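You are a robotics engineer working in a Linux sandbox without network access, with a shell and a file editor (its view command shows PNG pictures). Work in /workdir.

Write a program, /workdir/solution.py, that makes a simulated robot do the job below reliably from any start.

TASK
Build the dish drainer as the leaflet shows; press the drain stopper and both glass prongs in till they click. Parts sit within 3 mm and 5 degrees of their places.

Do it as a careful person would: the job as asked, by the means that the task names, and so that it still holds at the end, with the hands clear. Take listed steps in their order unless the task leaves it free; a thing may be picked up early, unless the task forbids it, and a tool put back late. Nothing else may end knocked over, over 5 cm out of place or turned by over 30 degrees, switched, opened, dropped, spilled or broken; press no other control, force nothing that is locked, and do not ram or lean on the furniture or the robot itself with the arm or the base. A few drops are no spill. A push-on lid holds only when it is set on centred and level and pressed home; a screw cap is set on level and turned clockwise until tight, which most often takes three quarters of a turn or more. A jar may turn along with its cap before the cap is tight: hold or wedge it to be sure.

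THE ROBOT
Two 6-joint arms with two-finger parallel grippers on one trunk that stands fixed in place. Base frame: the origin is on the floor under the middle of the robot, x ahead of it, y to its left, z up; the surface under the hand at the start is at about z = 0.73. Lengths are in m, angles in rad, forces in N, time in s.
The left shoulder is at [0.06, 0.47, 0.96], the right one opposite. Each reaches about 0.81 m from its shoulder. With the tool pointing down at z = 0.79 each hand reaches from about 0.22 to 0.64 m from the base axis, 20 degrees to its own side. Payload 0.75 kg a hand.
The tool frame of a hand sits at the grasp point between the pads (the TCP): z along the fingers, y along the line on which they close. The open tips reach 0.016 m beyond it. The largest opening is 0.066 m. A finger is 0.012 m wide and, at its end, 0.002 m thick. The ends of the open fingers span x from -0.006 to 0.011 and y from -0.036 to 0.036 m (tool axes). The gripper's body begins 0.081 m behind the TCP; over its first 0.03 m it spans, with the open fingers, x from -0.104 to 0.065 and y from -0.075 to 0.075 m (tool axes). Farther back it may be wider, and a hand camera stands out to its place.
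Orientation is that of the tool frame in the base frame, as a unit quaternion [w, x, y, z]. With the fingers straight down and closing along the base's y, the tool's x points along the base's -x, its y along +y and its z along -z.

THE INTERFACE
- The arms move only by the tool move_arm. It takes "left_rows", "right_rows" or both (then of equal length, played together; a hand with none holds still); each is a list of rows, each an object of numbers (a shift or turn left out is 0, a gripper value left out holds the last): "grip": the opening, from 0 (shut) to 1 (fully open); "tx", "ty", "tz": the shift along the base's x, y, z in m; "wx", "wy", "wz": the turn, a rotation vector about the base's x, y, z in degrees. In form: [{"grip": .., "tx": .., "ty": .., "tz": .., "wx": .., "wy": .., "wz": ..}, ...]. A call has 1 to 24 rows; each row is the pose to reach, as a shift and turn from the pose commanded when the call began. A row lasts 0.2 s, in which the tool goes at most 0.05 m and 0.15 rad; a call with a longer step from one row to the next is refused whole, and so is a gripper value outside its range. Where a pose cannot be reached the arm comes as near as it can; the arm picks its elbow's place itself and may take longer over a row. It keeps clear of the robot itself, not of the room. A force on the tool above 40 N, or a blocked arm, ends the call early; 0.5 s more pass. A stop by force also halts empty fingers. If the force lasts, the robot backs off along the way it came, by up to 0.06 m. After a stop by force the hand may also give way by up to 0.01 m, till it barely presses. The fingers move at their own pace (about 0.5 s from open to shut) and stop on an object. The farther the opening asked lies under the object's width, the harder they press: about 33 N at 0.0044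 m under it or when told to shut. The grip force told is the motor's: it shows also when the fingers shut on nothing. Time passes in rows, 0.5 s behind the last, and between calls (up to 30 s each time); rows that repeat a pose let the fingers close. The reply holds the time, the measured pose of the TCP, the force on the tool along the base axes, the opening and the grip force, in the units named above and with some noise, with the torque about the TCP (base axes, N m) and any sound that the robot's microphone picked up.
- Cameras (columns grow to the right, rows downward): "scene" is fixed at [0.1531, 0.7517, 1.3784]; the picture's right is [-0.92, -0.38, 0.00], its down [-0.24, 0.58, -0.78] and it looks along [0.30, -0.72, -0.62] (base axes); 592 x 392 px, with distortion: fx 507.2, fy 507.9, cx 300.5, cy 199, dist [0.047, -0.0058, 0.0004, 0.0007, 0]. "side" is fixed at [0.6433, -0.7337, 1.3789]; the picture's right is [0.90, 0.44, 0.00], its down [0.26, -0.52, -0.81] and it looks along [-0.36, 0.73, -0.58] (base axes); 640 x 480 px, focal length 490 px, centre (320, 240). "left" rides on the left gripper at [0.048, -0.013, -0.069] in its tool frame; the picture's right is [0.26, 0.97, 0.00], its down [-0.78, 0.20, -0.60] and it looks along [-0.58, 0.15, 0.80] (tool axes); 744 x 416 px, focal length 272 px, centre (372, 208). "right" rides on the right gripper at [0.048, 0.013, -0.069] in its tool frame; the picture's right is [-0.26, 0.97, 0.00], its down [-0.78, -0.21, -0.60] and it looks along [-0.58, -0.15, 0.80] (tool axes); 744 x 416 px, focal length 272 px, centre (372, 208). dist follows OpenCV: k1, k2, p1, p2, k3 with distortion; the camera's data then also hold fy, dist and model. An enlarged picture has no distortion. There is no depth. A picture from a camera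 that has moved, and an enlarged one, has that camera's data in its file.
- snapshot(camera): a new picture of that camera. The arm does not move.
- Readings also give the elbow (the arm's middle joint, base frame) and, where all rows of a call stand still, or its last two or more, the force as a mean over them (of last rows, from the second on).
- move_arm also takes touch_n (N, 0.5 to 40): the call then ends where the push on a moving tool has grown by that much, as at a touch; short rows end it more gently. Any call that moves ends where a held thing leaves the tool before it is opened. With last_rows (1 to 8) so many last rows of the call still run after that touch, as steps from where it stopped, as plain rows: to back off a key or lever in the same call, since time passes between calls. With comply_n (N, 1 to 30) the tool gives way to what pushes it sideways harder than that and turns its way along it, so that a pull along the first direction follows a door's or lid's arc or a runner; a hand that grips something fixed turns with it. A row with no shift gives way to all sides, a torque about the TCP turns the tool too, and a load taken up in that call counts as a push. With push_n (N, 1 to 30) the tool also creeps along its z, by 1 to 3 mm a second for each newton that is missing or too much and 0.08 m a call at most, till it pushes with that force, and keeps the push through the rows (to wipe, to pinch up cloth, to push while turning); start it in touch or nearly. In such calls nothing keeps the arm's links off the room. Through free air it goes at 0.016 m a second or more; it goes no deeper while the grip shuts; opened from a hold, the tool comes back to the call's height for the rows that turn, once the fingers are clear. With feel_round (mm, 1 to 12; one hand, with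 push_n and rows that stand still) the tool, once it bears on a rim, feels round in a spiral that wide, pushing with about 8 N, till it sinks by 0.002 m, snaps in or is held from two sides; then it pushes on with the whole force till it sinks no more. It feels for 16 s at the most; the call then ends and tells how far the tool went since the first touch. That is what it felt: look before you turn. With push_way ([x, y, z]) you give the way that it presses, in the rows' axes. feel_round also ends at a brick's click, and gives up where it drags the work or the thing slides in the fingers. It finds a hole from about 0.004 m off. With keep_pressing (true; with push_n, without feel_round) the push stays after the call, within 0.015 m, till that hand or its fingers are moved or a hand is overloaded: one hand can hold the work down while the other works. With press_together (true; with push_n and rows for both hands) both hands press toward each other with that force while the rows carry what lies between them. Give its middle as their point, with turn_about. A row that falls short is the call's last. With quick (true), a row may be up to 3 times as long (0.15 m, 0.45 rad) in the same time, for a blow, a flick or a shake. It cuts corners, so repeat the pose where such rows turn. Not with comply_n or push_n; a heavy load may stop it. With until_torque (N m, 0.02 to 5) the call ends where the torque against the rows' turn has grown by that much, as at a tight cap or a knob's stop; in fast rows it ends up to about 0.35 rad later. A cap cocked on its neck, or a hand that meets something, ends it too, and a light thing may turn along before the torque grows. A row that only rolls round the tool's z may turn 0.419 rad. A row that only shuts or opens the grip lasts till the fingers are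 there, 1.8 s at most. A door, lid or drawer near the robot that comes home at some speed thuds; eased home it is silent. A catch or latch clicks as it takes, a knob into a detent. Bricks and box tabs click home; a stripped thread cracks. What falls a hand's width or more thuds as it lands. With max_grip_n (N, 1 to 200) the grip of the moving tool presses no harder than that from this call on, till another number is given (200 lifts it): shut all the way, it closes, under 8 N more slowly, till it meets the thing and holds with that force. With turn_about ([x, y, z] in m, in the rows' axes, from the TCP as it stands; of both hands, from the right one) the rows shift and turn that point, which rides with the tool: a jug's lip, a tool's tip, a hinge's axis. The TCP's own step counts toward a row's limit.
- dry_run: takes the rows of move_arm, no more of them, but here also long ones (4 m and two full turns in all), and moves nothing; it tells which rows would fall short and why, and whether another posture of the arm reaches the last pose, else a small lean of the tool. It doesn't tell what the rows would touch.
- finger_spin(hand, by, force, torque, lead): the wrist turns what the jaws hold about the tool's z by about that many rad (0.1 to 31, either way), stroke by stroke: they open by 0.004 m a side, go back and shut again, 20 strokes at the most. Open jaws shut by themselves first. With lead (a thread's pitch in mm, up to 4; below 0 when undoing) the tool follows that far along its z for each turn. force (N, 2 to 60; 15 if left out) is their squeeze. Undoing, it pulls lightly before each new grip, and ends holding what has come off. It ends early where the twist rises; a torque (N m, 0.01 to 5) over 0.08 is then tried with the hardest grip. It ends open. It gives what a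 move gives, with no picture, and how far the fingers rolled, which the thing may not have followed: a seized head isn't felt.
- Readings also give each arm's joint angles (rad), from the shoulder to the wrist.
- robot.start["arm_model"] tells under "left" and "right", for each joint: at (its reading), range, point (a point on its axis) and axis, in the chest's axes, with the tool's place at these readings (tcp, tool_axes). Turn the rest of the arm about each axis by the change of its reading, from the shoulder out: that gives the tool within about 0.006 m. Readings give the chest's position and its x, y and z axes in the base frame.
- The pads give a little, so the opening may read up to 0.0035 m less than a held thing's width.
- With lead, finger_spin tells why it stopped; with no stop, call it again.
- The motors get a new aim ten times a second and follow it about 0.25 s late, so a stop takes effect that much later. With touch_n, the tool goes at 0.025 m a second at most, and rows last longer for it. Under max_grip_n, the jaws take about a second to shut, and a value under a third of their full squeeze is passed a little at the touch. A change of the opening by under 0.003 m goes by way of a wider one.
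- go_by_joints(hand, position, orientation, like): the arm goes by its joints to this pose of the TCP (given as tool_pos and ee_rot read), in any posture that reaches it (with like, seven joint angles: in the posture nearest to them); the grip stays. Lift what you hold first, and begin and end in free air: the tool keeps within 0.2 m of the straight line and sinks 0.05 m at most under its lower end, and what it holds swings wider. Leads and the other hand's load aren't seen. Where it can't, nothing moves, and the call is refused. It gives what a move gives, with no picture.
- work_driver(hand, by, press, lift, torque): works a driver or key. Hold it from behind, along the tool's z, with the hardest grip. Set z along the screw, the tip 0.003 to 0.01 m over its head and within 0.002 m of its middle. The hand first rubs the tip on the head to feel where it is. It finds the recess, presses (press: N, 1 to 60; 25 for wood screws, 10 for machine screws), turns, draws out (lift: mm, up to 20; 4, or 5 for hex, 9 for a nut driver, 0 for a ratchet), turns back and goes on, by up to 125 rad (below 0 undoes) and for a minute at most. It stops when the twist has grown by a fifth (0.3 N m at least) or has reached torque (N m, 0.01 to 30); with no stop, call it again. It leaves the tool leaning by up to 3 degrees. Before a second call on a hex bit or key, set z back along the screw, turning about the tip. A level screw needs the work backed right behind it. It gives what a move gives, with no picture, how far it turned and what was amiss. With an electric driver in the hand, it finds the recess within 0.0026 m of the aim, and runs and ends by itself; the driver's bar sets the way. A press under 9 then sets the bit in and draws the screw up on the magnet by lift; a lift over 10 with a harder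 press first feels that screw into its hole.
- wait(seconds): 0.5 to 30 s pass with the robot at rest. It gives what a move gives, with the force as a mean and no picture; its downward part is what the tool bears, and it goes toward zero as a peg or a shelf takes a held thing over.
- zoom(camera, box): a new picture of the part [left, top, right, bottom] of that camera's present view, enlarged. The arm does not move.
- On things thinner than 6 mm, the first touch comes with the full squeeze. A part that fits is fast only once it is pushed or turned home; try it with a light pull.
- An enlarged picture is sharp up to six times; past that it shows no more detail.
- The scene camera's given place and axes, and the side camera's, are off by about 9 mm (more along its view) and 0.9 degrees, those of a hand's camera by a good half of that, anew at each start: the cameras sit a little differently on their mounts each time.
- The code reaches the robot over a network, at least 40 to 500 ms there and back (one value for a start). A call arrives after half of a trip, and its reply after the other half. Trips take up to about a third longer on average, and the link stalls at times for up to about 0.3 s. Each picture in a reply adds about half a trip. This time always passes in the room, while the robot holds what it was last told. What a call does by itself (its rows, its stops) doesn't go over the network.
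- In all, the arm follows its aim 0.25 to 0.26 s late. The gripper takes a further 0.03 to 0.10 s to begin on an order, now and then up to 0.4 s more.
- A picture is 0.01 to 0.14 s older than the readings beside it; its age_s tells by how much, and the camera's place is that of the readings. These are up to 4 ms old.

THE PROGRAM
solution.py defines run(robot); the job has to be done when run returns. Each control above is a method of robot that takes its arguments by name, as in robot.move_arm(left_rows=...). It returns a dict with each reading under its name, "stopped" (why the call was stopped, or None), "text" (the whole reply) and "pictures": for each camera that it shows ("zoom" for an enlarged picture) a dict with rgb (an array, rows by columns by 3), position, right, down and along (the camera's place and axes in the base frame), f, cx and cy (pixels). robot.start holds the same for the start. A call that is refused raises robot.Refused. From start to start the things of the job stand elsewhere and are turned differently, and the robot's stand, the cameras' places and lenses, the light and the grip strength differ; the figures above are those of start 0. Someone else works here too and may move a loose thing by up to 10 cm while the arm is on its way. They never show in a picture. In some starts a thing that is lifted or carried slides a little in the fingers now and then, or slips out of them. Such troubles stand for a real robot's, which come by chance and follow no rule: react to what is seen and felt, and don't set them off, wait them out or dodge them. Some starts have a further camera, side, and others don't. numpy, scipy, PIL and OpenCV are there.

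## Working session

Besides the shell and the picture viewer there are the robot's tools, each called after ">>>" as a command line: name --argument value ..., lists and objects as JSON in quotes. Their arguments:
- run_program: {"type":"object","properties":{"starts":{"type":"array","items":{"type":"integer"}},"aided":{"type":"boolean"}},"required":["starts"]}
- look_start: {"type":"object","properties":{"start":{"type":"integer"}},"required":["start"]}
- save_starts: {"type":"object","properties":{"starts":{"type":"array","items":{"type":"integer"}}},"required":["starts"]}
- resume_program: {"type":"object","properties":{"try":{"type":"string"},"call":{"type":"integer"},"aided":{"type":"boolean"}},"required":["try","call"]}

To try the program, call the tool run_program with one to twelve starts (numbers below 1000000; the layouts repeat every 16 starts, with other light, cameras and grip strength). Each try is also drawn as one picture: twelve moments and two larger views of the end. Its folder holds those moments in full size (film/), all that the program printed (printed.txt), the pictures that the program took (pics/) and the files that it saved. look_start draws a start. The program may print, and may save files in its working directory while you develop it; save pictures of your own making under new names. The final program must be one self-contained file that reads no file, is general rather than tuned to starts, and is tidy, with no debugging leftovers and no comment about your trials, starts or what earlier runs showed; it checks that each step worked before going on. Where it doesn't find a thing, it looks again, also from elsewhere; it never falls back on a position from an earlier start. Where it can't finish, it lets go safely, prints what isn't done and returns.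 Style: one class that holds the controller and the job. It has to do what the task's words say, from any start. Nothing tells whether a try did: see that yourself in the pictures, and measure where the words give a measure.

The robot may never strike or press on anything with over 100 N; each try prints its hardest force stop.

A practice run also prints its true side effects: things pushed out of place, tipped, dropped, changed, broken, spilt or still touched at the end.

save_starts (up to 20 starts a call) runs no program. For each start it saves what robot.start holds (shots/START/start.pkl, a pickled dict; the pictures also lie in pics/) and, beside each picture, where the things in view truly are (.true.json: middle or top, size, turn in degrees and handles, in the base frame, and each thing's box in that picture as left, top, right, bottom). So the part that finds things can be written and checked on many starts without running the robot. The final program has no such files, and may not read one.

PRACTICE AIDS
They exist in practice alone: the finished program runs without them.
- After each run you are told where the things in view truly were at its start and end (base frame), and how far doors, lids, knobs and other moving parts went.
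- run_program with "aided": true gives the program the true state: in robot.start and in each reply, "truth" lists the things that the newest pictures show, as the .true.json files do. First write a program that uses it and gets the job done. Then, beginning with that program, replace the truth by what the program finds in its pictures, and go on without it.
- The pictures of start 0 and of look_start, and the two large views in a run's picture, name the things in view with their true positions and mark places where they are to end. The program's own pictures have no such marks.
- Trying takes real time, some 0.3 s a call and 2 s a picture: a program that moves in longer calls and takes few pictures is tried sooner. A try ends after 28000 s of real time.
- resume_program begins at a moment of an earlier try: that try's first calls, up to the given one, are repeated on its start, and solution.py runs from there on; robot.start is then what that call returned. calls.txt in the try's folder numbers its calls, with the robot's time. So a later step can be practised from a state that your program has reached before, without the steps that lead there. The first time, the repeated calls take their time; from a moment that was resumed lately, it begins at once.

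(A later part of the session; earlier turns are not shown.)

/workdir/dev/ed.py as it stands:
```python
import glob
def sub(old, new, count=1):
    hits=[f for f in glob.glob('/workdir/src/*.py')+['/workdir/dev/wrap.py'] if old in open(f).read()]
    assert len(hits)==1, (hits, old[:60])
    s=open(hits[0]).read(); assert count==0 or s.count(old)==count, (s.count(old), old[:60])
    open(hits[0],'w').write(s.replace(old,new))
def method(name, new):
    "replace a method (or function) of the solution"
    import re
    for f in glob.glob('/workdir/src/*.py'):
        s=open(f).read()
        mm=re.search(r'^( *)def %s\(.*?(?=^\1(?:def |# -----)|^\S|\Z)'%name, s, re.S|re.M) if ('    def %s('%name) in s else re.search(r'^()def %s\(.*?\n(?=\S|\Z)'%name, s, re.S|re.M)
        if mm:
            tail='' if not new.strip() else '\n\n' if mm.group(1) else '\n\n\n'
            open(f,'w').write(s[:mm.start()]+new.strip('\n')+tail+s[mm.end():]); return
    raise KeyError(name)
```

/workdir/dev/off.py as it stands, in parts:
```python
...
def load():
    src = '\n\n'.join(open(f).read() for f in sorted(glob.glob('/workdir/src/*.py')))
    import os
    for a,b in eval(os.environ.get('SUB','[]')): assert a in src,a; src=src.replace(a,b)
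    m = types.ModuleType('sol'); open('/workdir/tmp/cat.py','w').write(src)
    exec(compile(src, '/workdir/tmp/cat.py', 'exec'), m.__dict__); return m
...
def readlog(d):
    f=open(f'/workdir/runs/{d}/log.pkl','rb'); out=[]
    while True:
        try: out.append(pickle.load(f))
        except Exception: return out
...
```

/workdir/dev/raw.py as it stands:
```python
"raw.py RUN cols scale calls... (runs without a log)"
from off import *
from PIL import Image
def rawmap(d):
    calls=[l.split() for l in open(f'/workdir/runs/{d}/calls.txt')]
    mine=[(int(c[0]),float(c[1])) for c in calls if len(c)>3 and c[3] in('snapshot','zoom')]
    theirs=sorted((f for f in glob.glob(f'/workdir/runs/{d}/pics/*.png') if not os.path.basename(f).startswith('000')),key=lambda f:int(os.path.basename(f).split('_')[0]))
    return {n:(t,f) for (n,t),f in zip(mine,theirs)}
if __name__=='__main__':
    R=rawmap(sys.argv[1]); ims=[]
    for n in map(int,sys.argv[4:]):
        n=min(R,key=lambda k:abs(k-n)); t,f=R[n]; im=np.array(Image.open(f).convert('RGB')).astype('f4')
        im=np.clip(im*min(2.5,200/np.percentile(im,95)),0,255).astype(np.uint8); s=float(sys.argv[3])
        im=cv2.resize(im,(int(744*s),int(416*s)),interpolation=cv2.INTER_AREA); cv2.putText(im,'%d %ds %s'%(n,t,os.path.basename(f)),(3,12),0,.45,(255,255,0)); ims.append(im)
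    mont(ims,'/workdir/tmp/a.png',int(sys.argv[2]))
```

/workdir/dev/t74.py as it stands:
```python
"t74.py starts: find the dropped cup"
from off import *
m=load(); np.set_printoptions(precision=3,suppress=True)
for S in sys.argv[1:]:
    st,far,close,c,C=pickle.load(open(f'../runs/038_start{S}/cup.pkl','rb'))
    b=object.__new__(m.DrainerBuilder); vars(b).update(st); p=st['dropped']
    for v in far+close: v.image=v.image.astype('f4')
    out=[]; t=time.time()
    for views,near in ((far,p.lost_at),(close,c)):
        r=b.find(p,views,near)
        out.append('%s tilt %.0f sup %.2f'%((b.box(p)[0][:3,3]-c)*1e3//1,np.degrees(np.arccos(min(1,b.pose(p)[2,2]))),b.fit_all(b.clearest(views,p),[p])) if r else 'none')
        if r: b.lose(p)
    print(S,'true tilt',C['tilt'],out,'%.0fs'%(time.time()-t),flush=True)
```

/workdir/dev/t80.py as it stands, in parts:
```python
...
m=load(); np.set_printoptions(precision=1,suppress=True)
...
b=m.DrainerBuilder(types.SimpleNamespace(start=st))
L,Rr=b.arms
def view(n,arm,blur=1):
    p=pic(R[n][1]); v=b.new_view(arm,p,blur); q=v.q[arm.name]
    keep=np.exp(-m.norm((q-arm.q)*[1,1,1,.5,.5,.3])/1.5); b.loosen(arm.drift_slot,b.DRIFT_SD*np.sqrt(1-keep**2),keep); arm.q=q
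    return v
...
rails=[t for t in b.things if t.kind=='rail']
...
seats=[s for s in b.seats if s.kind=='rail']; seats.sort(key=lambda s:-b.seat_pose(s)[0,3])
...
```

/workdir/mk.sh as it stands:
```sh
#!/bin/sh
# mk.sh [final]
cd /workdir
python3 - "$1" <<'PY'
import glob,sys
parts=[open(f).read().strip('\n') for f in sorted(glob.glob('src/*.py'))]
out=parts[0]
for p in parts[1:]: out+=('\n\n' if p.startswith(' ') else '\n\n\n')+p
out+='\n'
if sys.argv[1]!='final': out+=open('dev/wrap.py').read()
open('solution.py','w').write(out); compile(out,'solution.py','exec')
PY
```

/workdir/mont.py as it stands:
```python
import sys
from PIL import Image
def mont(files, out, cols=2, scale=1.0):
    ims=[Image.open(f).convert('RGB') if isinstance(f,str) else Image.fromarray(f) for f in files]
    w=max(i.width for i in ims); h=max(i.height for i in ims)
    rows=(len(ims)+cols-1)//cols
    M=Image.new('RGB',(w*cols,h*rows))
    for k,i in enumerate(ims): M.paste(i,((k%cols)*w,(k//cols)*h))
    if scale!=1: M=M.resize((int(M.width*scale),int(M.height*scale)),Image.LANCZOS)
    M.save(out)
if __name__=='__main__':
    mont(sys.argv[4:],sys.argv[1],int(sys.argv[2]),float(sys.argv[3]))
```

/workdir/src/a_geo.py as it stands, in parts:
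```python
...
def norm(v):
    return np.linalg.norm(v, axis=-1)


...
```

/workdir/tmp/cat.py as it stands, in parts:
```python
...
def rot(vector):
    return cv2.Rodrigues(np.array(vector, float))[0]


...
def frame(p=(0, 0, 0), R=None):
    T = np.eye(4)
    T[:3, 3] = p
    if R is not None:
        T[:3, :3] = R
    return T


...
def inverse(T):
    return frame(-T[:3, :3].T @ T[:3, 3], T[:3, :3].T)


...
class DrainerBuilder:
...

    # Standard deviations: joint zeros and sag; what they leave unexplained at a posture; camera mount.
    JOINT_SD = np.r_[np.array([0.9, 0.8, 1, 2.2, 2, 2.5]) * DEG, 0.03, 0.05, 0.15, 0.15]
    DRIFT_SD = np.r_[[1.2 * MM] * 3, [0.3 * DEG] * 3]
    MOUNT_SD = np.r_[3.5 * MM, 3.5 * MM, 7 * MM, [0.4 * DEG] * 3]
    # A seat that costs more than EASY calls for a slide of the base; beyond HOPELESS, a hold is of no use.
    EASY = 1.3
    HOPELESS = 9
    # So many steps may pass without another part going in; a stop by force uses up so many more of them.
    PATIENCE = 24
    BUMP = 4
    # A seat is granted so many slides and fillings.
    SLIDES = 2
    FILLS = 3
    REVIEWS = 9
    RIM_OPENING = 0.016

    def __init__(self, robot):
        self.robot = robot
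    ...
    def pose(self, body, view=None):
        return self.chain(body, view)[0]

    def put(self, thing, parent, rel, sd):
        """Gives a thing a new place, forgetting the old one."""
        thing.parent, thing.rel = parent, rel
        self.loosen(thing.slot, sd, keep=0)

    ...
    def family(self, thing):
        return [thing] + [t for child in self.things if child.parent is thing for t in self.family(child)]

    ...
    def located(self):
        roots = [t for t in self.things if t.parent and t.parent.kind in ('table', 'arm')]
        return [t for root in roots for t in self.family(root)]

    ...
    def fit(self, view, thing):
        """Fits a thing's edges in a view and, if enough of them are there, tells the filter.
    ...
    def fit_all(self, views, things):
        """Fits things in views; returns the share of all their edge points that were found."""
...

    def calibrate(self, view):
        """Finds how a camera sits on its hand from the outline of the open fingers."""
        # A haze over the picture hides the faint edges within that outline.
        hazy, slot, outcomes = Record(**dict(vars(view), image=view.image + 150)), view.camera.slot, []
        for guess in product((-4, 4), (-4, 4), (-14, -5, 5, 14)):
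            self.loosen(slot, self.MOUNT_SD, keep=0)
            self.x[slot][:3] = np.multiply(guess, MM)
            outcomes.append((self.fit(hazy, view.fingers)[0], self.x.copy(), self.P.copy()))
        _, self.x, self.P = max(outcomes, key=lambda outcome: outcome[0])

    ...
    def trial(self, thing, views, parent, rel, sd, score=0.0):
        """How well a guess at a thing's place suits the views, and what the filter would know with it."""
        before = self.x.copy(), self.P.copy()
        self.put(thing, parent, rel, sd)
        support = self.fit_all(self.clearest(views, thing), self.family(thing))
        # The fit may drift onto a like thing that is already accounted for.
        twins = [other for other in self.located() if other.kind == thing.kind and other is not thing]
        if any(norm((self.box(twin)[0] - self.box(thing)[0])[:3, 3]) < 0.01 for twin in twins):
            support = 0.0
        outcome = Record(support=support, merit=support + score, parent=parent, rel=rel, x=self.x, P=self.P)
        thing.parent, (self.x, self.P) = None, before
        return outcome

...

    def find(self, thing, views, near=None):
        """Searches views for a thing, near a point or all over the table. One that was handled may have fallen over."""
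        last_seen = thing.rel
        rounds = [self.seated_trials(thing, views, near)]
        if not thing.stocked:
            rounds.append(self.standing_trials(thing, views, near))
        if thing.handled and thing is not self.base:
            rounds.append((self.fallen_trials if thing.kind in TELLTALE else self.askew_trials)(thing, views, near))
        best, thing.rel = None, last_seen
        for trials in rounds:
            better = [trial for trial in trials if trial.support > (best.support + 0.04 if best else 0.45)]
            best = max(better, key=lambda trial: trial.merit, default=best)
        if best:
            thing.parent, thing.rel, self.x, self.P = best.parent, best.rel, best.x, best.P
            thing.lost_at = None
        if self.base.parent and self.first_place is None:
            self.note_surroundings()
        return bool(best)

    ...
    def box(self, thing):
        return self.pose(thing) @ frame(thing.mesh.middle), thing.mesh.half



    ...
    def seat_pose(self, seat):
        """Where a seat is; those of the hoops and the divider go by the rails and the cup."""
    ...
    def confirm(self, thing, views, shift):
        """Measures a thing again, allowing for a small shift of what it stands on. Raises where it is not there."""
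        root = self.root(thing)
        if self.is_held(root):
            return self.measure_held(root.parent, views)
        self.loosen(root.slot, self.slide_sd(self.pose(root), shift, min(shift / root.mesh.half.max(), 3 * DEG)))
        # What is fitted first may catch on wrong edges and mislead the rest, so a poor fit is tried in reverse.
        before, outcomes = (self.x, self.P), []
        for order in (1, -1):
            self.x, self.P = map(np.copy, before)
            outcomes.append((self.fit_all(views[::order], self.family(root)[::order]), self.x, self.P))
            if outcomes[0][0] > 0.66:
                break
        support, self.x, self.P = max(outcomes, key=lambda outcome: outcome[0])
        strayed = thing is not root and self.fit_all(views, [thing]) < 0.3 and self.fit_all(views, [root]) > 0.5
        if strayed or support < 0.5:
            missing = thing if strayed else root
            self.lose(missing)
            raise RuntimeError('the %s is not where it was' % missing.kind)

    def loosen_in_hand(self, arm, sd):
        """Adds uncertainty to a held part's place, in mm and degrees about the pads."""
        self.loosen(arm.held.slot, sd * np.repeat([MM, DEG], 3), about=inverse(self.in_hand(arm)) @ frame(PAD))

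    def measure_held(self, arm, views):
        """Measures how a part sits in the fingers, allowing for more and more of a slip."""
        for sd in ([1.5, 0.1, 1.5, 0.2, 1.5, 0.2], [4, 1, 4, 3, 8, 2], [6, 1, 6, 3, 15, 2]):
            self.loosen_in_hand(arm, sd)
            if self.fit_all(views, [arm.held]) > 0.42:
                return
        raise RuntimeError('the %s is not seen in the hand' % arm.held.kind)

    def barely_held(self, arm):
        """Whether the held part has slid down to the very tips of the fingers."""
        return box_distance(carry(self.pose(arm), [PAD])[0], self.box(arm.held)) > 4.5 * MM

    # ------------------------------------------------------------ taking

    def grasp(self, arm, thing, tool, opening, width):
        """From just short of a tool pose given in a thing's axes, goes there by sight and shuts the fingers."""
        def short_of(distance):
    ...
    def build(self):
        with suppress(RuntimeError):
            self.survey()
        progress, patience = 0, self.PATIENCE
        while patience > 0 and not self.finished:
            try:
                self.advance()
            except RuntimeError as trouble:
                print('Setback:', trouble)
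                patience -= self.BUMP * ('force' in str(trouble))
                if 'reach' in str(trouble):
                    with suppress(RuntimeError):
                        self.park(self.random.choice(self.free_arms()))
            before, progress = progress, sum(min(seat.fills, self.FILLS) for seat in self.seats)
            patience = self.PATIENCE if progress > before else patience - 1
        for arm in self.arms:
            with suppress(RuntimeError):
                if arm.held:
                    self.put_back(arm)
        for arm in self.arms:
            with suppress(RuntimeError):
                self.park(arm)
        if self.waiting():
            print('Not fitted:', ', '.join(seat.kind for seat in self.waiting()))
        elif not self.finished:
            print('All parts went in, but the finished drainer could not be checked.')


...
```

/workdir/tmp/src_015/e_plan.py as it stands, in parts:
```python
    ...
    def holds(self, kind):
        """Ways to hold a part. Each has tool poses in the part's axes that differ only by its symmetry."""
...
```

```bash
cd /workdir/dev; cp -r ../src ../tmp/src_040; cat > t81.py <<'E'
exec(open('t80.py').read().split("ims=[]")[0])
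import copy
state0=(b.x.copy(),b.P.copy(),L.q,Rr.q)
for roll,dx,dz in [(0,0,0),(-3,0,0),(3,0,0),(6,0,0),(-6,0,0),(0,2,2),(0,-2,-2),(0,2,-2),(0,-2,2),(3,-3,3),(-3,3,-3)]:
    b.x,b.P,L.q,Rr.q=copy.deepcopy(state0)
    T=m.frame(m.PAD+[dx*1e-3,0,dz*1e-3],m.rot((roll*m.DEG,0,0)))@m.frame(-m.PAD)@m.inverse(b.holds['rail'].tools[39])
    b.put(rails[1],L,T,np.zeros(6)); L.held=rails[1]; out=[]
    for k,(a,c) in enumerate([(170,171),(177,178),(182,183)]):
        view(c,L); vs=[view(a,Rr),view(c,L)]
        b.confirm(b.base,vs,.001)
        try: b.measure_held(L,vs[::-1]); ok='ok'
        except RuntimeError: ok='FAIL'
        x,P=b.x.copy(),b.P.copy(); s=['%.2f'%b.fit(v,rails[1])[0] for v in vs[::-1]]; b.x,b.P=x,P
        g=m.inverse(b.seat_pose(seats[1]))@b.pose(rails[1]); out.append('%s %s %s r%.1f'%(ok,' '.join(s),g[:3,3]*1e3,g[1,2]/m.DEG))
    print((roll,dx,dz),' | '.join(out))
E
python3 t81.py | tail -11
python3 - <<'E'
from ed import *
sub('''    def calibrate(self, view):''','''    def fit_both_ways(self, views, things):
        """What is fitted first may catch on wrong edges and mislead the rest, so a poor fit is tried in reverse."""
        before, outcomes = (self.x, self.P), []
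        for order in (1, -1):
            self.x, self.P = map(np.copy, before)
            outcomes.append((self.fit_all(views[::order], things[::order]), self.x, self.P))
            if outcomes[0][0] > 0.66:
                break
        support, self.x, self.P = max(outcomes, key=lambda outcome: outcome[0])
        return support

    def calibrate(self, view):''')
sub('''        # What is fitted first may catch on wrong edges and mislead the rest, so a poor fit is tried in reverse.
        before, outcomes = (self.x, self.P), []
        for order in (1, -1):
            self.x, self.P = map(np.copy, before)
            outcomes.append((self.fit_all(views[::order], self.family(root)[::order]), self.x, self.P))
            if outcomes[0][0] > 0.66:
                break
        support, self.x, self.P = max(outcomes, key=lambda outcome: outcome[0])
''','''        support = self.fit_both_ways(views, self.family(root))
''')
method('measure_held','''
    def measure_held(self, arm, views):
        """Measures how a part sits in the fingers, allowing for more of a slip where that fits clearly better."""
        before, best = (self.x, self.P), None
        for sd in ([1.5, 0.1, 1.5, 0.2, 1.5, 0.2], [4, 1, 4, 3, 8, 2], [7, 1.5, 7, 4, 17, 3]):
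            self.x, self.P = map(np.copy, before)
            self.loosen_in_hand(arm, sd)
            support = self.fit_both_ways(views, [arm.held])
            if support > (best.support + 0.08 if best else 0.42):
                best = Record(support=support, x=self.x, P=self.P)
            if support > 0.6:
                break
        if not best:
            raise RuntimeError('the %s is not seen in the hand' % arm.held.kind)
        self.x, self.P = best.x, best.P
''')
E
echo; python3 t81.py | tail -11
```

```text
(0, 0, 0) ok 0.62 0.79 [ -3.5  -2.5 137.3] r5.7 | ok 0.67 0.82 [ 3.6  3.3 27.5] r2.7 | ok 0.66 0.83 [ 2.8  0.3 17.9] r3.3
(-3, 0, 0) ok 0.57 0.74 [ -3.2  -1.7 136.6] r2.5 | ok 0.60 0.58 [ 4.   4.  27.7] r-0.9 | ok 0.59 0.64 [ 3.4  1.1 18.1] r-0.2
(3, 0, 0) ok 0.65 0.80 [ -3.3  -2.7 137.6] r8.3 | ok 0.66 0.83 [ 3.6  2.5 27.7] r4.4 | ok 0.63 0.84 [ 2.9 -0.5 18. ] r4.4
(6, 0, 0) ok 0.62 0.74 [ -2.8  -2.7 137.9] r10.8 | ok 0.64 0.83 [ 3.6  2.2 27.8] r5.7 | ok 0.61 0.83 [ 2.9 -0.7 18.1] r5.2
(-6, 0, 0) ok 0.67 0.23 [ -3.5  -0.5 140.6] r-0.3 | FAIL 0.71 0.06 [-0.1  2.4 32.3] r-0.3 | FAIL 0.70 0.06 [-1.5 -0.6 22.5] r-0.2
(0, 2, 2) ok 0.63 0.79 [ -3.5  -2.5 137.3] r5.8 | ok 0.67 0.82 [ 3.6  3.3 27.5] r2.7 | ok 0.66 0.83 [ 2.8  0.3 17.9] r3.3
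(0, -2, -2) ok 0.63 0.80 [ -3.7  -2.7 137.3] r5.7 | ok 0.66 0.83 [ 3.5  2.7 27.6] r3.0 | ok 0.64 0.84 [ 2.8 -0.4 18. ] r3.6
(0, 2, -2) ok 0.58 0.80 [ -3.4  -2.3 137.2] r5.5 | ok 0.67 0.82 [ 3.6  3.4 27.6] r2.7 | ok 0.66 0.83 [ 2.9  0.3 18. ] r3.3
(0, -2, 2) ok 0.59 0.80 [ -3.4  -2.3 137.2] r5.7 | ok 0.67 0.82 [ 3.6  3.4 27.6] r2.7 | ok 0.66 0.83 [ 2.9  0.3 18. ] r3.3
(3, -3, 3) ok 0.64 0.81 [ -3.2  -2.6 137.6] r8.4 | ok 0.66 0.83 [ 3.6  3.1 27.6] r4.2 | ok 0.65 0.84 [ 2.9  0.2 18. ] r4.1
(-3, 3, -3) ok 0.65 0.75 [ -5.   -4.5 137.8] r4.6 | ok 0.67 0.83 [ 3.3  2.4 27.5] r3.1 | ok 0.65 0.84 [ 2.7 -0.6 17.9] r3.8

(0, 0, 0) ok 0.62 0.79 [ -3.5  -2.5 137.3] r5.7 | ok 0.67 0.82 [ 3.6  3.3 27.5] r2.7 | ok 0.66 0.83 [ 2.8  0.3 17.9] r3.3
(-3, 0, 0) ok 0.57 0.74 [ -3.2  -1.7 136.6] r2.5 | ok 0.66 0.84 [ 3.5  2.2 27.5] r4.5 | ok 0.63 0.84 [ 2.8 -0.6 18. ] r4.4
(3, 0, 0) ok 0.64 0.80 [ -3.3  -2.8 137.7] r8.3 | ok 0.67 0.83 [ 3.6  3.1 27.6] r4.2 | ok 0.65 0.84 [ 2.9  0.2 18. ] r4.1
(6, 0, 0) ok 0.62 0.74 [ -2.8  -2.7 137.9] r10.8 | ok 0.64 0.83 [ 3.7  2.2 27.8] r5.7 | ok 0.61 0.83 [ 2.9 -0.7 18.1] r5.2
(-6, 0, 0) ok 0.64 0.81 [ -3.2  -2.9 137.6] r8.6 | ok 0.67 0.83 [ 3.6  3.  27.6] r4.3 | ok 0.66 0.84 [ 2.9  0.1 18. ] r4.2
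(0, 2, 2) ok 0.58 0.79 [ -3.2  -2.2 137.1] r5.5 | ok 0.67 0.82 [ 3.6  3.5 27.6] r2.7 | ok 0.66 0.83 [ 2.9  0.3 18. ] r3.3
(0, -2, -2) ok 0.58 0.79 [ -3.4  -2.3 137.1] r5.5 | ok 0.67 0.82 [ 3.6  3.4 27.6] r2.7 | ok 0.66 0.83 [ 2.9  0.3 18. ] r3.3
(0, 2, -2) ok 0.58 0.80 [ -3.4  -2.3 137.2] r5.5 | ok 0.67 0.82 [ 3.6  3.4 27.6] r2.7 | ok 0.66 0.83 [ 2.8  0.3 17.9] r3.3
(0, -2, 2) ok 0.57 0.80 [ -3.2  -2.1 137.1] r5.5 | ok 0.63 0.83 [ 3.7  3.  27.6] r2.6 | ok 0.64 0.84 [ 2.9 -0.2 18. ] r3.5
(3, -3, 3) ok 0.64 0.81 [ -3.2  -2.6 137.6] r8.4 | ok 0.66 0.83 [ 3.6  3.1 27.6] r4.2 | ok 0.65 0.84 [ 2.9  0.2 18. ] r4.1
(-3, 3, -3) ok 0.56 0.75 [ -3.5  -1.8 136.7] r2.4 | ok 0.66 0.84 [ 3.5  2.2 27.5] r4.5 | ok 0.63 0.83 [ 2.8 -0.6 18. ] r4.5
```

```bash
cd /workdir/dev; ls ../runs/03[78]*/cup.pkl; grep -n "PAINT =" -A4 ../src/a_geo.py; sed -n '/^def outline_of/,/^$/p' ../src/*.py; cat > t82.py <<'E'
from off import *
from raw import rawmap
from PIL import Image
m=load()
def tint(img):
    L = np.log(cv2.GaussianBlur(img, (0, 0), 0.8) + 6)
    shown=L[img.mean(2)>60][::7]
    grey = shown[np.ptp(shown, axis=1) < 0.4]
    L = L - np.median(grey[grey.mean(1) >= np.percentile(grey.mean(1), 60)], 0)
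    y=cv2.GaussianBlur(L[...,1]-L[...,2],(0,0),1.5)
    return cv2.applyColorMap(np.clip(128+y*1280,0,255).astype(np.uint8),cv2.COLORMAP_JET)[...,::-1]
imgs=[np.array(Image.open(rawmap('040_start409')[n][1]).convert('RGB')).astype('f4') for n in (428,432)]
for f in sorted(glob.glob('../runs/038*/cup.pkl')):
    st,far,close,c,C=pickle.load(open(f,'rb')); print(f,c,C['tilt']); imgs.append(far[0].image.astype('f4'))
ims=[]
for im in imgs[:12]: ims+=[cv2.resize(x,None,fx=.5,fy=.5,interpolation=cv2.INTER_AREA) for x in (im.astype(np.uint8),np.ascontiguousarray(tint(im)))]
mont(ims,'/workdir/tmp/a.png',4)
E
python3 t82.py
```

```text
../runs/037_start0/cup.pkl
../runs/037_start10/cup.pkl
../runs/037_start11/cup.pkl
../runs/037_start12/cup.pkl
../runs/037_start14/cup.pkl
../runs/037_start15/cup.pkl
../runs/037_start3/cup.pkl
../runs/037_start5/cup.pkl
../runs/037_start6/cup.pkl
../runs/037_start7/cup.pkl
../runs/037_start8/cup.pkl
../runs/037_start9/cup.pkl
../runs/038_start0/cup.pkl
../runs/038_start12/cup.pkl
../runs/038_start13/cup.pkl
../runs/038_start21/cup.pkl
../runs/038_start5/cup.pkl
../runs/038_start6/cup.pkl
../runs/038_start7/cup.pkl
../runs/038_start8/cup.pkl
../runs/038_start9/cup.pkl
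196:PAINT = dict(table=(175, 175, 180, 0), tray=(92, 100, 112, 0), floor=(76, 83, 93, 0), hole=(22, 20, 20, 0),
197-             wood=(165, 130, 85, 0), green=(90, 155, 62, 0), orange=(200, 100, 42, 0), white=(205, 207, 202, 1),
198-             rim=(205, 207, 202, 1), inner=(120, 122, 117, 0), steel=(170, 170, 170, 1), finger=(0, 0, 0, 0))
199-
200-
def outline_of(model, paint, count=240):
    """Points spread along a model's edges, taken from the middle of those that have a certain paint."""
    A, D = model.V[model.edges[:, 0]], np.diff(model.V[model.edges], axis=1)[:, 0]
    length = np.r_[0, np.cumsum(norm(D))]
    s = (np.arange(count) + 0.5) * length[-1] / count
    k = np.searchsorted(length, s) - 1
    points, painted = A[k] + ((s - length[k]) / norm(D[k]))[:, None] * D[k], model.paint[model.pairs[k, 0]] == paint
    middle = points[painted].mean(0)
    return Record(points=points - middle, middle=middle, painted=painted, directions=D[k], sharp=model.sharp[k],
                  normals=model.N[model.pairs[k].T])

../runs/038_start0/cup.pkl [ 0.52742856 -0.28783006  0.75773654] 90
../runs/038_start12/cup.pkl [ 0.48370958 -0.32215173  0.76270389] 84
../runs/038_start13/cup.pkl [ 0.58752321 -0.21916624  0.77884562] 90
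../runs/038_start21/cup.pkl [ 0.44964925 -0.26449748  0.77529865] 0
../runs/038_start5/cup.pkl [ 0.48901411 -0.27633562  0.77542861] 0
../runs/038_start6/cup.pkl [ 0.47346012 -0.27351261  0.7690683 ] 74
../runs/038_start7/cup.pkl [ 0.39998112 -0.1907534   0.79682104] 9
../runs/038_start8/cup.pkl [ 0.43850526 -0.24493814  0.77458763] 0
../runs/038_start9/cup.pkl [ 0.39923607 -0.32726491  0.7584225 ] 90
```

View /workdir/tmp/a.png

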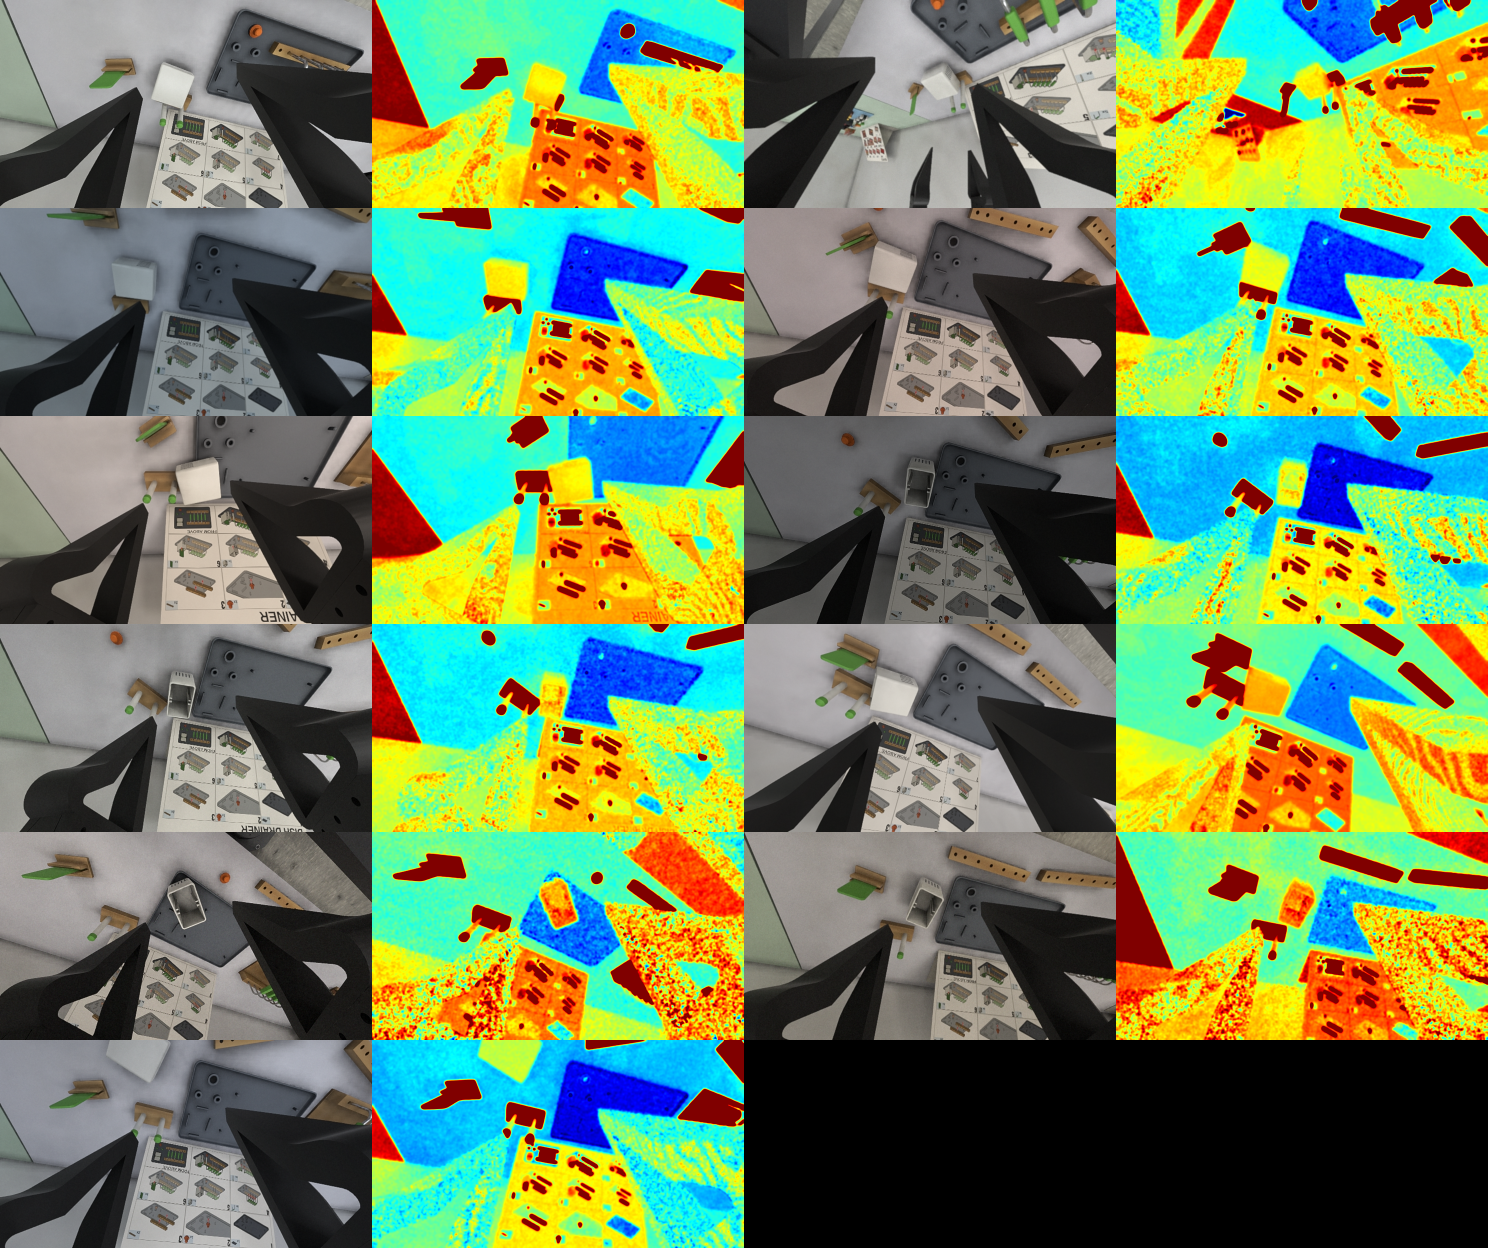

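```bash
cd /workdir/dev; python3 - <<'E'
from ed import *
sub("""        # The fit may drift onto a like thing that is already accounted for.
        twins = [other for other in self.located() if other.kind == thing.kind and other is not thing]
        if any(norm((self.box(twin)[0] - self.box(thing)[0])[:3, 3]) < 0.01 for twin in twins):
            support = 0.0
        outcome = Record(support=support, merit=support + score, parent=parent, rel=rel, x=self.x, P=self.P)
""","""        outcome = Record(support=support, merit=support + score, parent=parent, rel=rel, x=self.x, P=self.P,
                         middle=self.box(thing)[0][:3, 3])
""")
sub("""            better = [trial for trial in trials if trial.support > (best.support + 0.04 if best else 0.45)]
""","""            least = best.support + 0.04 if best else 0.45
            better = [trial for trial in trials if trial.support > least and self.may_be_at(thing, trial.middle)]
""")
sub("""    def find(self, thing, views, near=None):""",'''    def may_be_at(self, thing, middle):
        """Rules out look-alikes: those already accounted for, and those far from where a thing was last handled."""
        taken = any(norm(self.box(other)[0][:3, 3] - middle) < 0.01
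                    for other in self.located() if other.kind == thing.kind)
        return not taken and not (thing.handled and norm((thing.rel[:3, 3] - middle)[:2]) > 0.45)

    def find(self, thing, views, near=None):''')
sub("""patience -= self.BUMP * ('force' in str(trouble))""","""patience -= self.BLOW * ('force' in str(trouble) or 'not in sight' in str(trouble))""")
sub("""    # So many steps may pass without another part going in; a stop by force uses up so many more of them.
    PATIENCE = 24
    BUMP = 4""","""    # So many steps may pass without another part going in; a stop by force or a vain search uses up so many more.
    PATIENCE = 24
    PENALTY = 4""")
sub("self.BLOW","self.PENALTY")
E
grep -B12 -A4 "FAILED left" ../runs/041_start409/log.txt | cut -c1-170; sed -n '/^def forward/,/^def hand_balls/p' ../src/a_geo.py; grep -n "WRIST_BEND\|^REACH\|^FRICTION" ../src/a_geo.py
python3 - <<'E'
from off import *
m=load(); np.set_printoptions(precision=2,suppress=True)
for x in readlog('041_start409'):
    if x[0]=='move_arm' and 306<=x[1]<=315: print(x[1],{k:len(v) for k,v in x[2].items()},x[3]['left_joint angles'],x[3]['left_tool_pos'])
E
```

```text
299 518s     steer [-0.1 0.7 10.7][0.4 0.3 0.2] push 0.0 F [2 -6 6]
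300 520s     steer [-0.7 0.9 6.2][0.4 0.3 -0.1] push 0.0 F [3 -5 6]
301 521s     steer [-1.2 0.9 1.3][0.6 0.3 -0.2] push 0.0 F [3 -6 5]
302 522s     steer [-0.5 0.9 -0.3][0.5 0.2 -0.3] push 0.0 F [1 -6 9]
303 524s     steer [0.3 0.5 -0.2][0.5 -0.2 -0.4] push 0.0 F [7 -16 10]
306 530s     steer [-0.7 -0.8 -0.0][0.5 -0.2 -0.5] push 0 F [3 -9 6]
306 530s   WIGGLE [-0.6 -1.5 -0.0][0.5 -0.2 2.5] 1.7 0.011
308 534s   grip 0.0240 0.0239
311 536s   confirm base True [0.0 -0.1 0.1][-0.0 -0.0 0.0] bao:0.84/226 baf:0.75/270 hoo:0.70/237 hof:0.77/97 hoo:0.73/285 hof:0.73/141 hoo:0.76/160 hof:0.77/98 rao:0.85/
311 536s END hoop True hoo:0.72/287 hof:0.73/140 [1.3 -0.6] err [-0.0 0.1 -0.6] tilt 0.4/0
311 536s PICK hoop L35/19 real 864
312 544s   !! None None [('left hand out of reach, approached as far as the arm can', 'row 24 (row 24: joint 5 at its end (1 is at the shoulder); short by 0.017 m and 0.1
312 544s FAILED left hand out of reach, approached as far as the arm can
313 548s PICK hoop L40/19 real 877
316 556s   confirm hoop True [-0.8 -0.4 0.0][0.0 -0.0 0.5] hof:0.64/242 hof:0.77/144 hof:0.66/106 hof:0.78/144
318 558s   confirm hoop True [-0.6 0.2 -0.1][0.0 -0.0 -0.2] hof:0.80/193 hof:0.79/140 hof:0.10/12 hof:0.79/141
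319 561s     steer [0.3 0.9 0.2][0.0 0.2 -0.0] push None F [-8 10 4]
def forward(shoulder, q):
    """Tool pose, joint axes and joint places; every roll counts about its link's +z."""
    links = ((0, 0, 0), UPPER_ARM, (0, 0, FOREARM), (0, 0, 0), (0, 0, 0), (0, 0, HAND))
    R, p, axes, places = np.eye(3), shoulder, [], []
    for angle, axis, link in zip(q, np.eye(3)[[2, 1, 1, 2, 1, 2]], links):
        axes.append(R @ axis)
        places.append(p)
        R = R @ rot(axis * angle)
        p = p + R @ link
    return frame(p, R), np.array(axes), np.array(places)


def wrist_of(T):
    return T[..., :3, 3] - HAND * T[..., :3, 2]


def drawn_in(shoulder, T, span):
    """A tool pose shifted level toward the shoulder till the wrist is within a span of it."""
    w = wrist_of(T) - shoulder
    radius = np.sqrt(max(span ** 2 - w[2] ** 2, 0.01))
    return frame(w * [1, 1, 0] * min(radius / norm(w[:2]) - 1, 0)) @ T


def joints_for(shoulder, T):
    """Elbow-up joint angles for one tool pose or a stack of them."""
    w = wrist_of(T) - shoulder
    upper, crook = norm(UPPER_ARM), np.arctan2(UPPER_ARM[0], UPPER_ARM[2])
    bend = np.arccos(np.clip((norm(w) ** 2 - upper ** 2 - FOREARM ** 2) / (2 * upper * FOREARM), -1, 1))
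    waist = np.arctan2(w[..., 1], w[..., 0])
    lift = (np.arctan2(norm(w[..., :2]), w[..., 2])
            - np.arctan2(FOREARM * np.sin(bend), upper + FOREARM * np.cos(bend)))
    forearm = Rotation.from_euler('ZY', np.c_[waist.ravel(), (lift + bend).ravel()])
    R = forearm.inv().as_matrix().reshape(waist.shape + (3, 3)) @ T[..., :3, :3]
    return np.stack([waist, lift - crook, bend + crook, np.arctan2(R[..., 1, 2], R[..., 0, 2]),
                     np.arccos(np.clip(R[..., 2, 2], -1, 1)), np.arctan2(R[..., 2, 1], -R[..., 2, 0])], -1)


def jacobian(shoulder, q, point):
    _, axes, places = forward(shoulder, q)
    return np.c_[np.cross(axes, point - places), axes].T


def strain(shoulder, T):
    """A cost for tool poses that passes 1 near the ends of the arm's reach and of its joints' ranges."""
    q = np.abs(joints_for(shoulder, T))
    span = norm(wrist_of(T) - shoulder)
    excess = [(span - 0.55) / 0.035, (0.26 - span) / 0.06, (q[..., 3] - 1.2) / 0.8, (0.75 - q[..., 4]) / 0.35,
              (q[..., 4] - 1.85) / 0.22, (q[..., 5] - 2.0) / 0.7]
    return sum(np.maximum(e, 0) ** 4 for e in excess) + 0.05 * q[..., 5]


def hand_balls(opening, side):
100:REACH = 0.592
101:WRIST_BEND = 2.17
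103:FRICTION_LAG = np.array([1.8, 20, 5, 2, 3, 2.5]) * 1e-3
306 {'left_rows': 2} [1.079, 0.791, 0.0, 1.155, -0.476, 1.058, -1.822] [0.3986, 0.0061, 0.8384]
307 {'left_rows': 2} [1.08, 0.791, 0.0, 1.157, -0.48, 1.058, -1.822] [0.3986, 0.0062, 0.8384]
308 {'left_rows': 1} [1.08, 0.791, 0.0, 1.157, -0.483, 1.056, -1.82] [0.3989, 0.0063, 0.8386]
309 {'left_rows': 7} [1.117, 0.707, 0.0, 1.173, -0.468, 1.148, -1.833] [0.3767, 0.0073, 0.8787]
312 {'left_rows': 24} [0.382, 0.965, 0.0, 0.525, 0.106, 2.187, 0.056] [0.4962, 0.2756, 0.9347]
313 {'left_rows': 10} [0.145, -0.182, 0.0, 1.868, 0.031, 1.475, 0.124] [0.3546, 0.4208, 1.0321]
314 {'left_rows': 24} [1.035, 0.182, 0.0, 2.08, -0.894, 0.74, -1.504] [0.3566, 0.1767, 0.8944]
315 {'left_rows': 1} [1.035, 0.182, 0.0, 2.082, -0.895, 0.737, -1.504] [0.3561, 0.1763, 0.8935]
```

```bash
cd /workdir; diff -r tmp/src_040 src; ./mk.sh final; python3 dev/chk.py; cd dev; python3 t74.py 7 5 8; grep -n "^DROPS" wrap.py
```

```text
diff -r tmp/src_040/c_est.py src/c_est.py
11c11
<     # So many steps may pass without another part going in; a stop by force uses up so many more of them.
---
>     # So many steps may pass without another part going in; a stop by force or a vain search uses up so many more.
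13c13
<     BUMP = 4
---
>     PENALTY = 4
255a256,266
>     def fit_both_ways(self, views, things):
>         """What is fitted first may catch on wrong edges and mislead the rest, so a poor fit is tried in reverse."""
>         before, outcomes = (self.x, self.P), []
>         for order in (1, -1):
>             self.x, self.P = map(np.copy, before)
>             outcomes.append((self.fit_all(views[::order], things[::order]), self.x, self.P))
>             if outcomes[0][0] > 0.66:
>                 break
>         support, self.x, self.P = max(outcomes, key=lambda outcome: outcome[0])
>         return support
> 
331,335c342,343
<         # The fit may drift onto a like thing that is already accounted for.
<         twins = [other for other in self.located() if other.kind == thing.kind and other is not thing]
<         if any(norm((self.box(twin)[0] - self.box(thing)[0])[:3, 3]) < 0.01 for twin in twins):
<             support = 0.0
<         outcome = Record(support=support, merit=support + score, parent=parent, rel=rel, x=self.x, P=self.P)
---
>         outcome = Record(support=support, merit=support + score, parent=parent, rel=rel, x=self.x, P=self.P,
>                          middle=self.box(thing)[0][:3, 3])
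411a420,425
>     def may_be_at(self, thing, middle):
>         """Rules out look-alikes: those already accounted for, and those far from where a thing was last handled."""
>         taken = any(norm(self.box(other)[0][:3, 3] - middle) < 0.01
>                     for other in self.located() if other.kind == thing.kind)
>         return not taken and not (thing.handled and norm((thing.rel[:3, 3] - middle)[:2]) > 0.45)
> 
422c436,437
<             better = [trial for trial in trials if trial.support > (best.support + 0.04 if best else 0.45)]
---
>             least = best.support + 0.04 if best else 0.45
>             better = [trial for trial in trials if trial.support > least and self.may_be_at(thing, trial.middle)]
diff -r tmp/src_040/f_job.py src/f_job.py
88,95c88
<         # What is fitted first may catch on wrong edges and mislead the rest, so a poor fit is tried in reverse.
<         before, outcomes = (self.x, self.P), []
<         for order in (1, -1):
<             self.x, self.P = map(np.copy, before)
<             outcomes.append((self.fit_all(views[::order], self.family(root)[::order]), self.x, self.P))
<             if outcomes[0][0] > 0.66:
<                 break
<         support, self.x, self.P = max(outcomes, key=lambda outcome: outcome[0])
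---
>         support = self.fit_both_ways(views, self.family(root))
107,108c100,103
<         """Measures how a part sits in the fingers, allowing for more and more of a slip."""
<         for sd in ([1.5, 0.1, 1.5, 0.2, 1.5, 0.2], [4, 1, 4, 3, 8, 2], [6, 1, 6, 3, 15, 2]):
---
>         """Measures how a part sits in the fingers, allowing for more of a slip where that fits clearly better."""
>         before, best = (self.x, self.P), None
>         for sd in ([1.5, 0.1, 1.5, 0.2, 1.5, 0.2], [4, 1, 4, 3, 8, 2], [7, 1.5, 7, 4, 17, 3]):
>             self.x, self.P = map(np.copy, before)
110,112c105,112
<             if self.fit_all(views, [arm.held]) > 0.42:
<                 return
<         raise RuntimeError('the %s is not seen in the hand' % arm.held.kind)
---
>             support = self.fit_both_ways(views, [arm.held])
>             if support > (best.support + 0.08 if best else 0.42):
>                 best = Record(support=support, x=self.x, P=self.P)
>             if support > 0.6:
>                 break
>         if not best:
>             raise RuntimeError('the %s is not seen in the hand' % arm.held.kind)
>         self.x, self.P = best.x, best.P
517c517
<                 patience -= self.BUMP * ('force' in str(trouble))
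---
>                 patience -= self.PENALTY * ('force' in str(trouble) or 'not in sight' in str(trouble))
lines 2150 long []
7 true tilt 9 ['[-2. -1. -3.] tilt 6 sup 0.74', '[-3. -1. -2.] tilt 5 sup 0.68'] 3s
5 true tilt 0 ['[ 2.  5. -1.] tilt 0 sup 0.67', '[ 3.  4. -1.] tilt 0 sup 0.72'] 3s
8 true tilt 0 ['[ 2. -1. -1.] tilt 0 sup 0.75', '[ 2. -1.  0.] tilt 0 sup 0.77'] 3s
5:DROPS = [()]; STOP_AT = 0; SKEW = 0; MISS = 0
```

```bash
cd /workdir; ./mk.sh; cp solution.py tmp/sol_042.py
```

```text
(no output)
```

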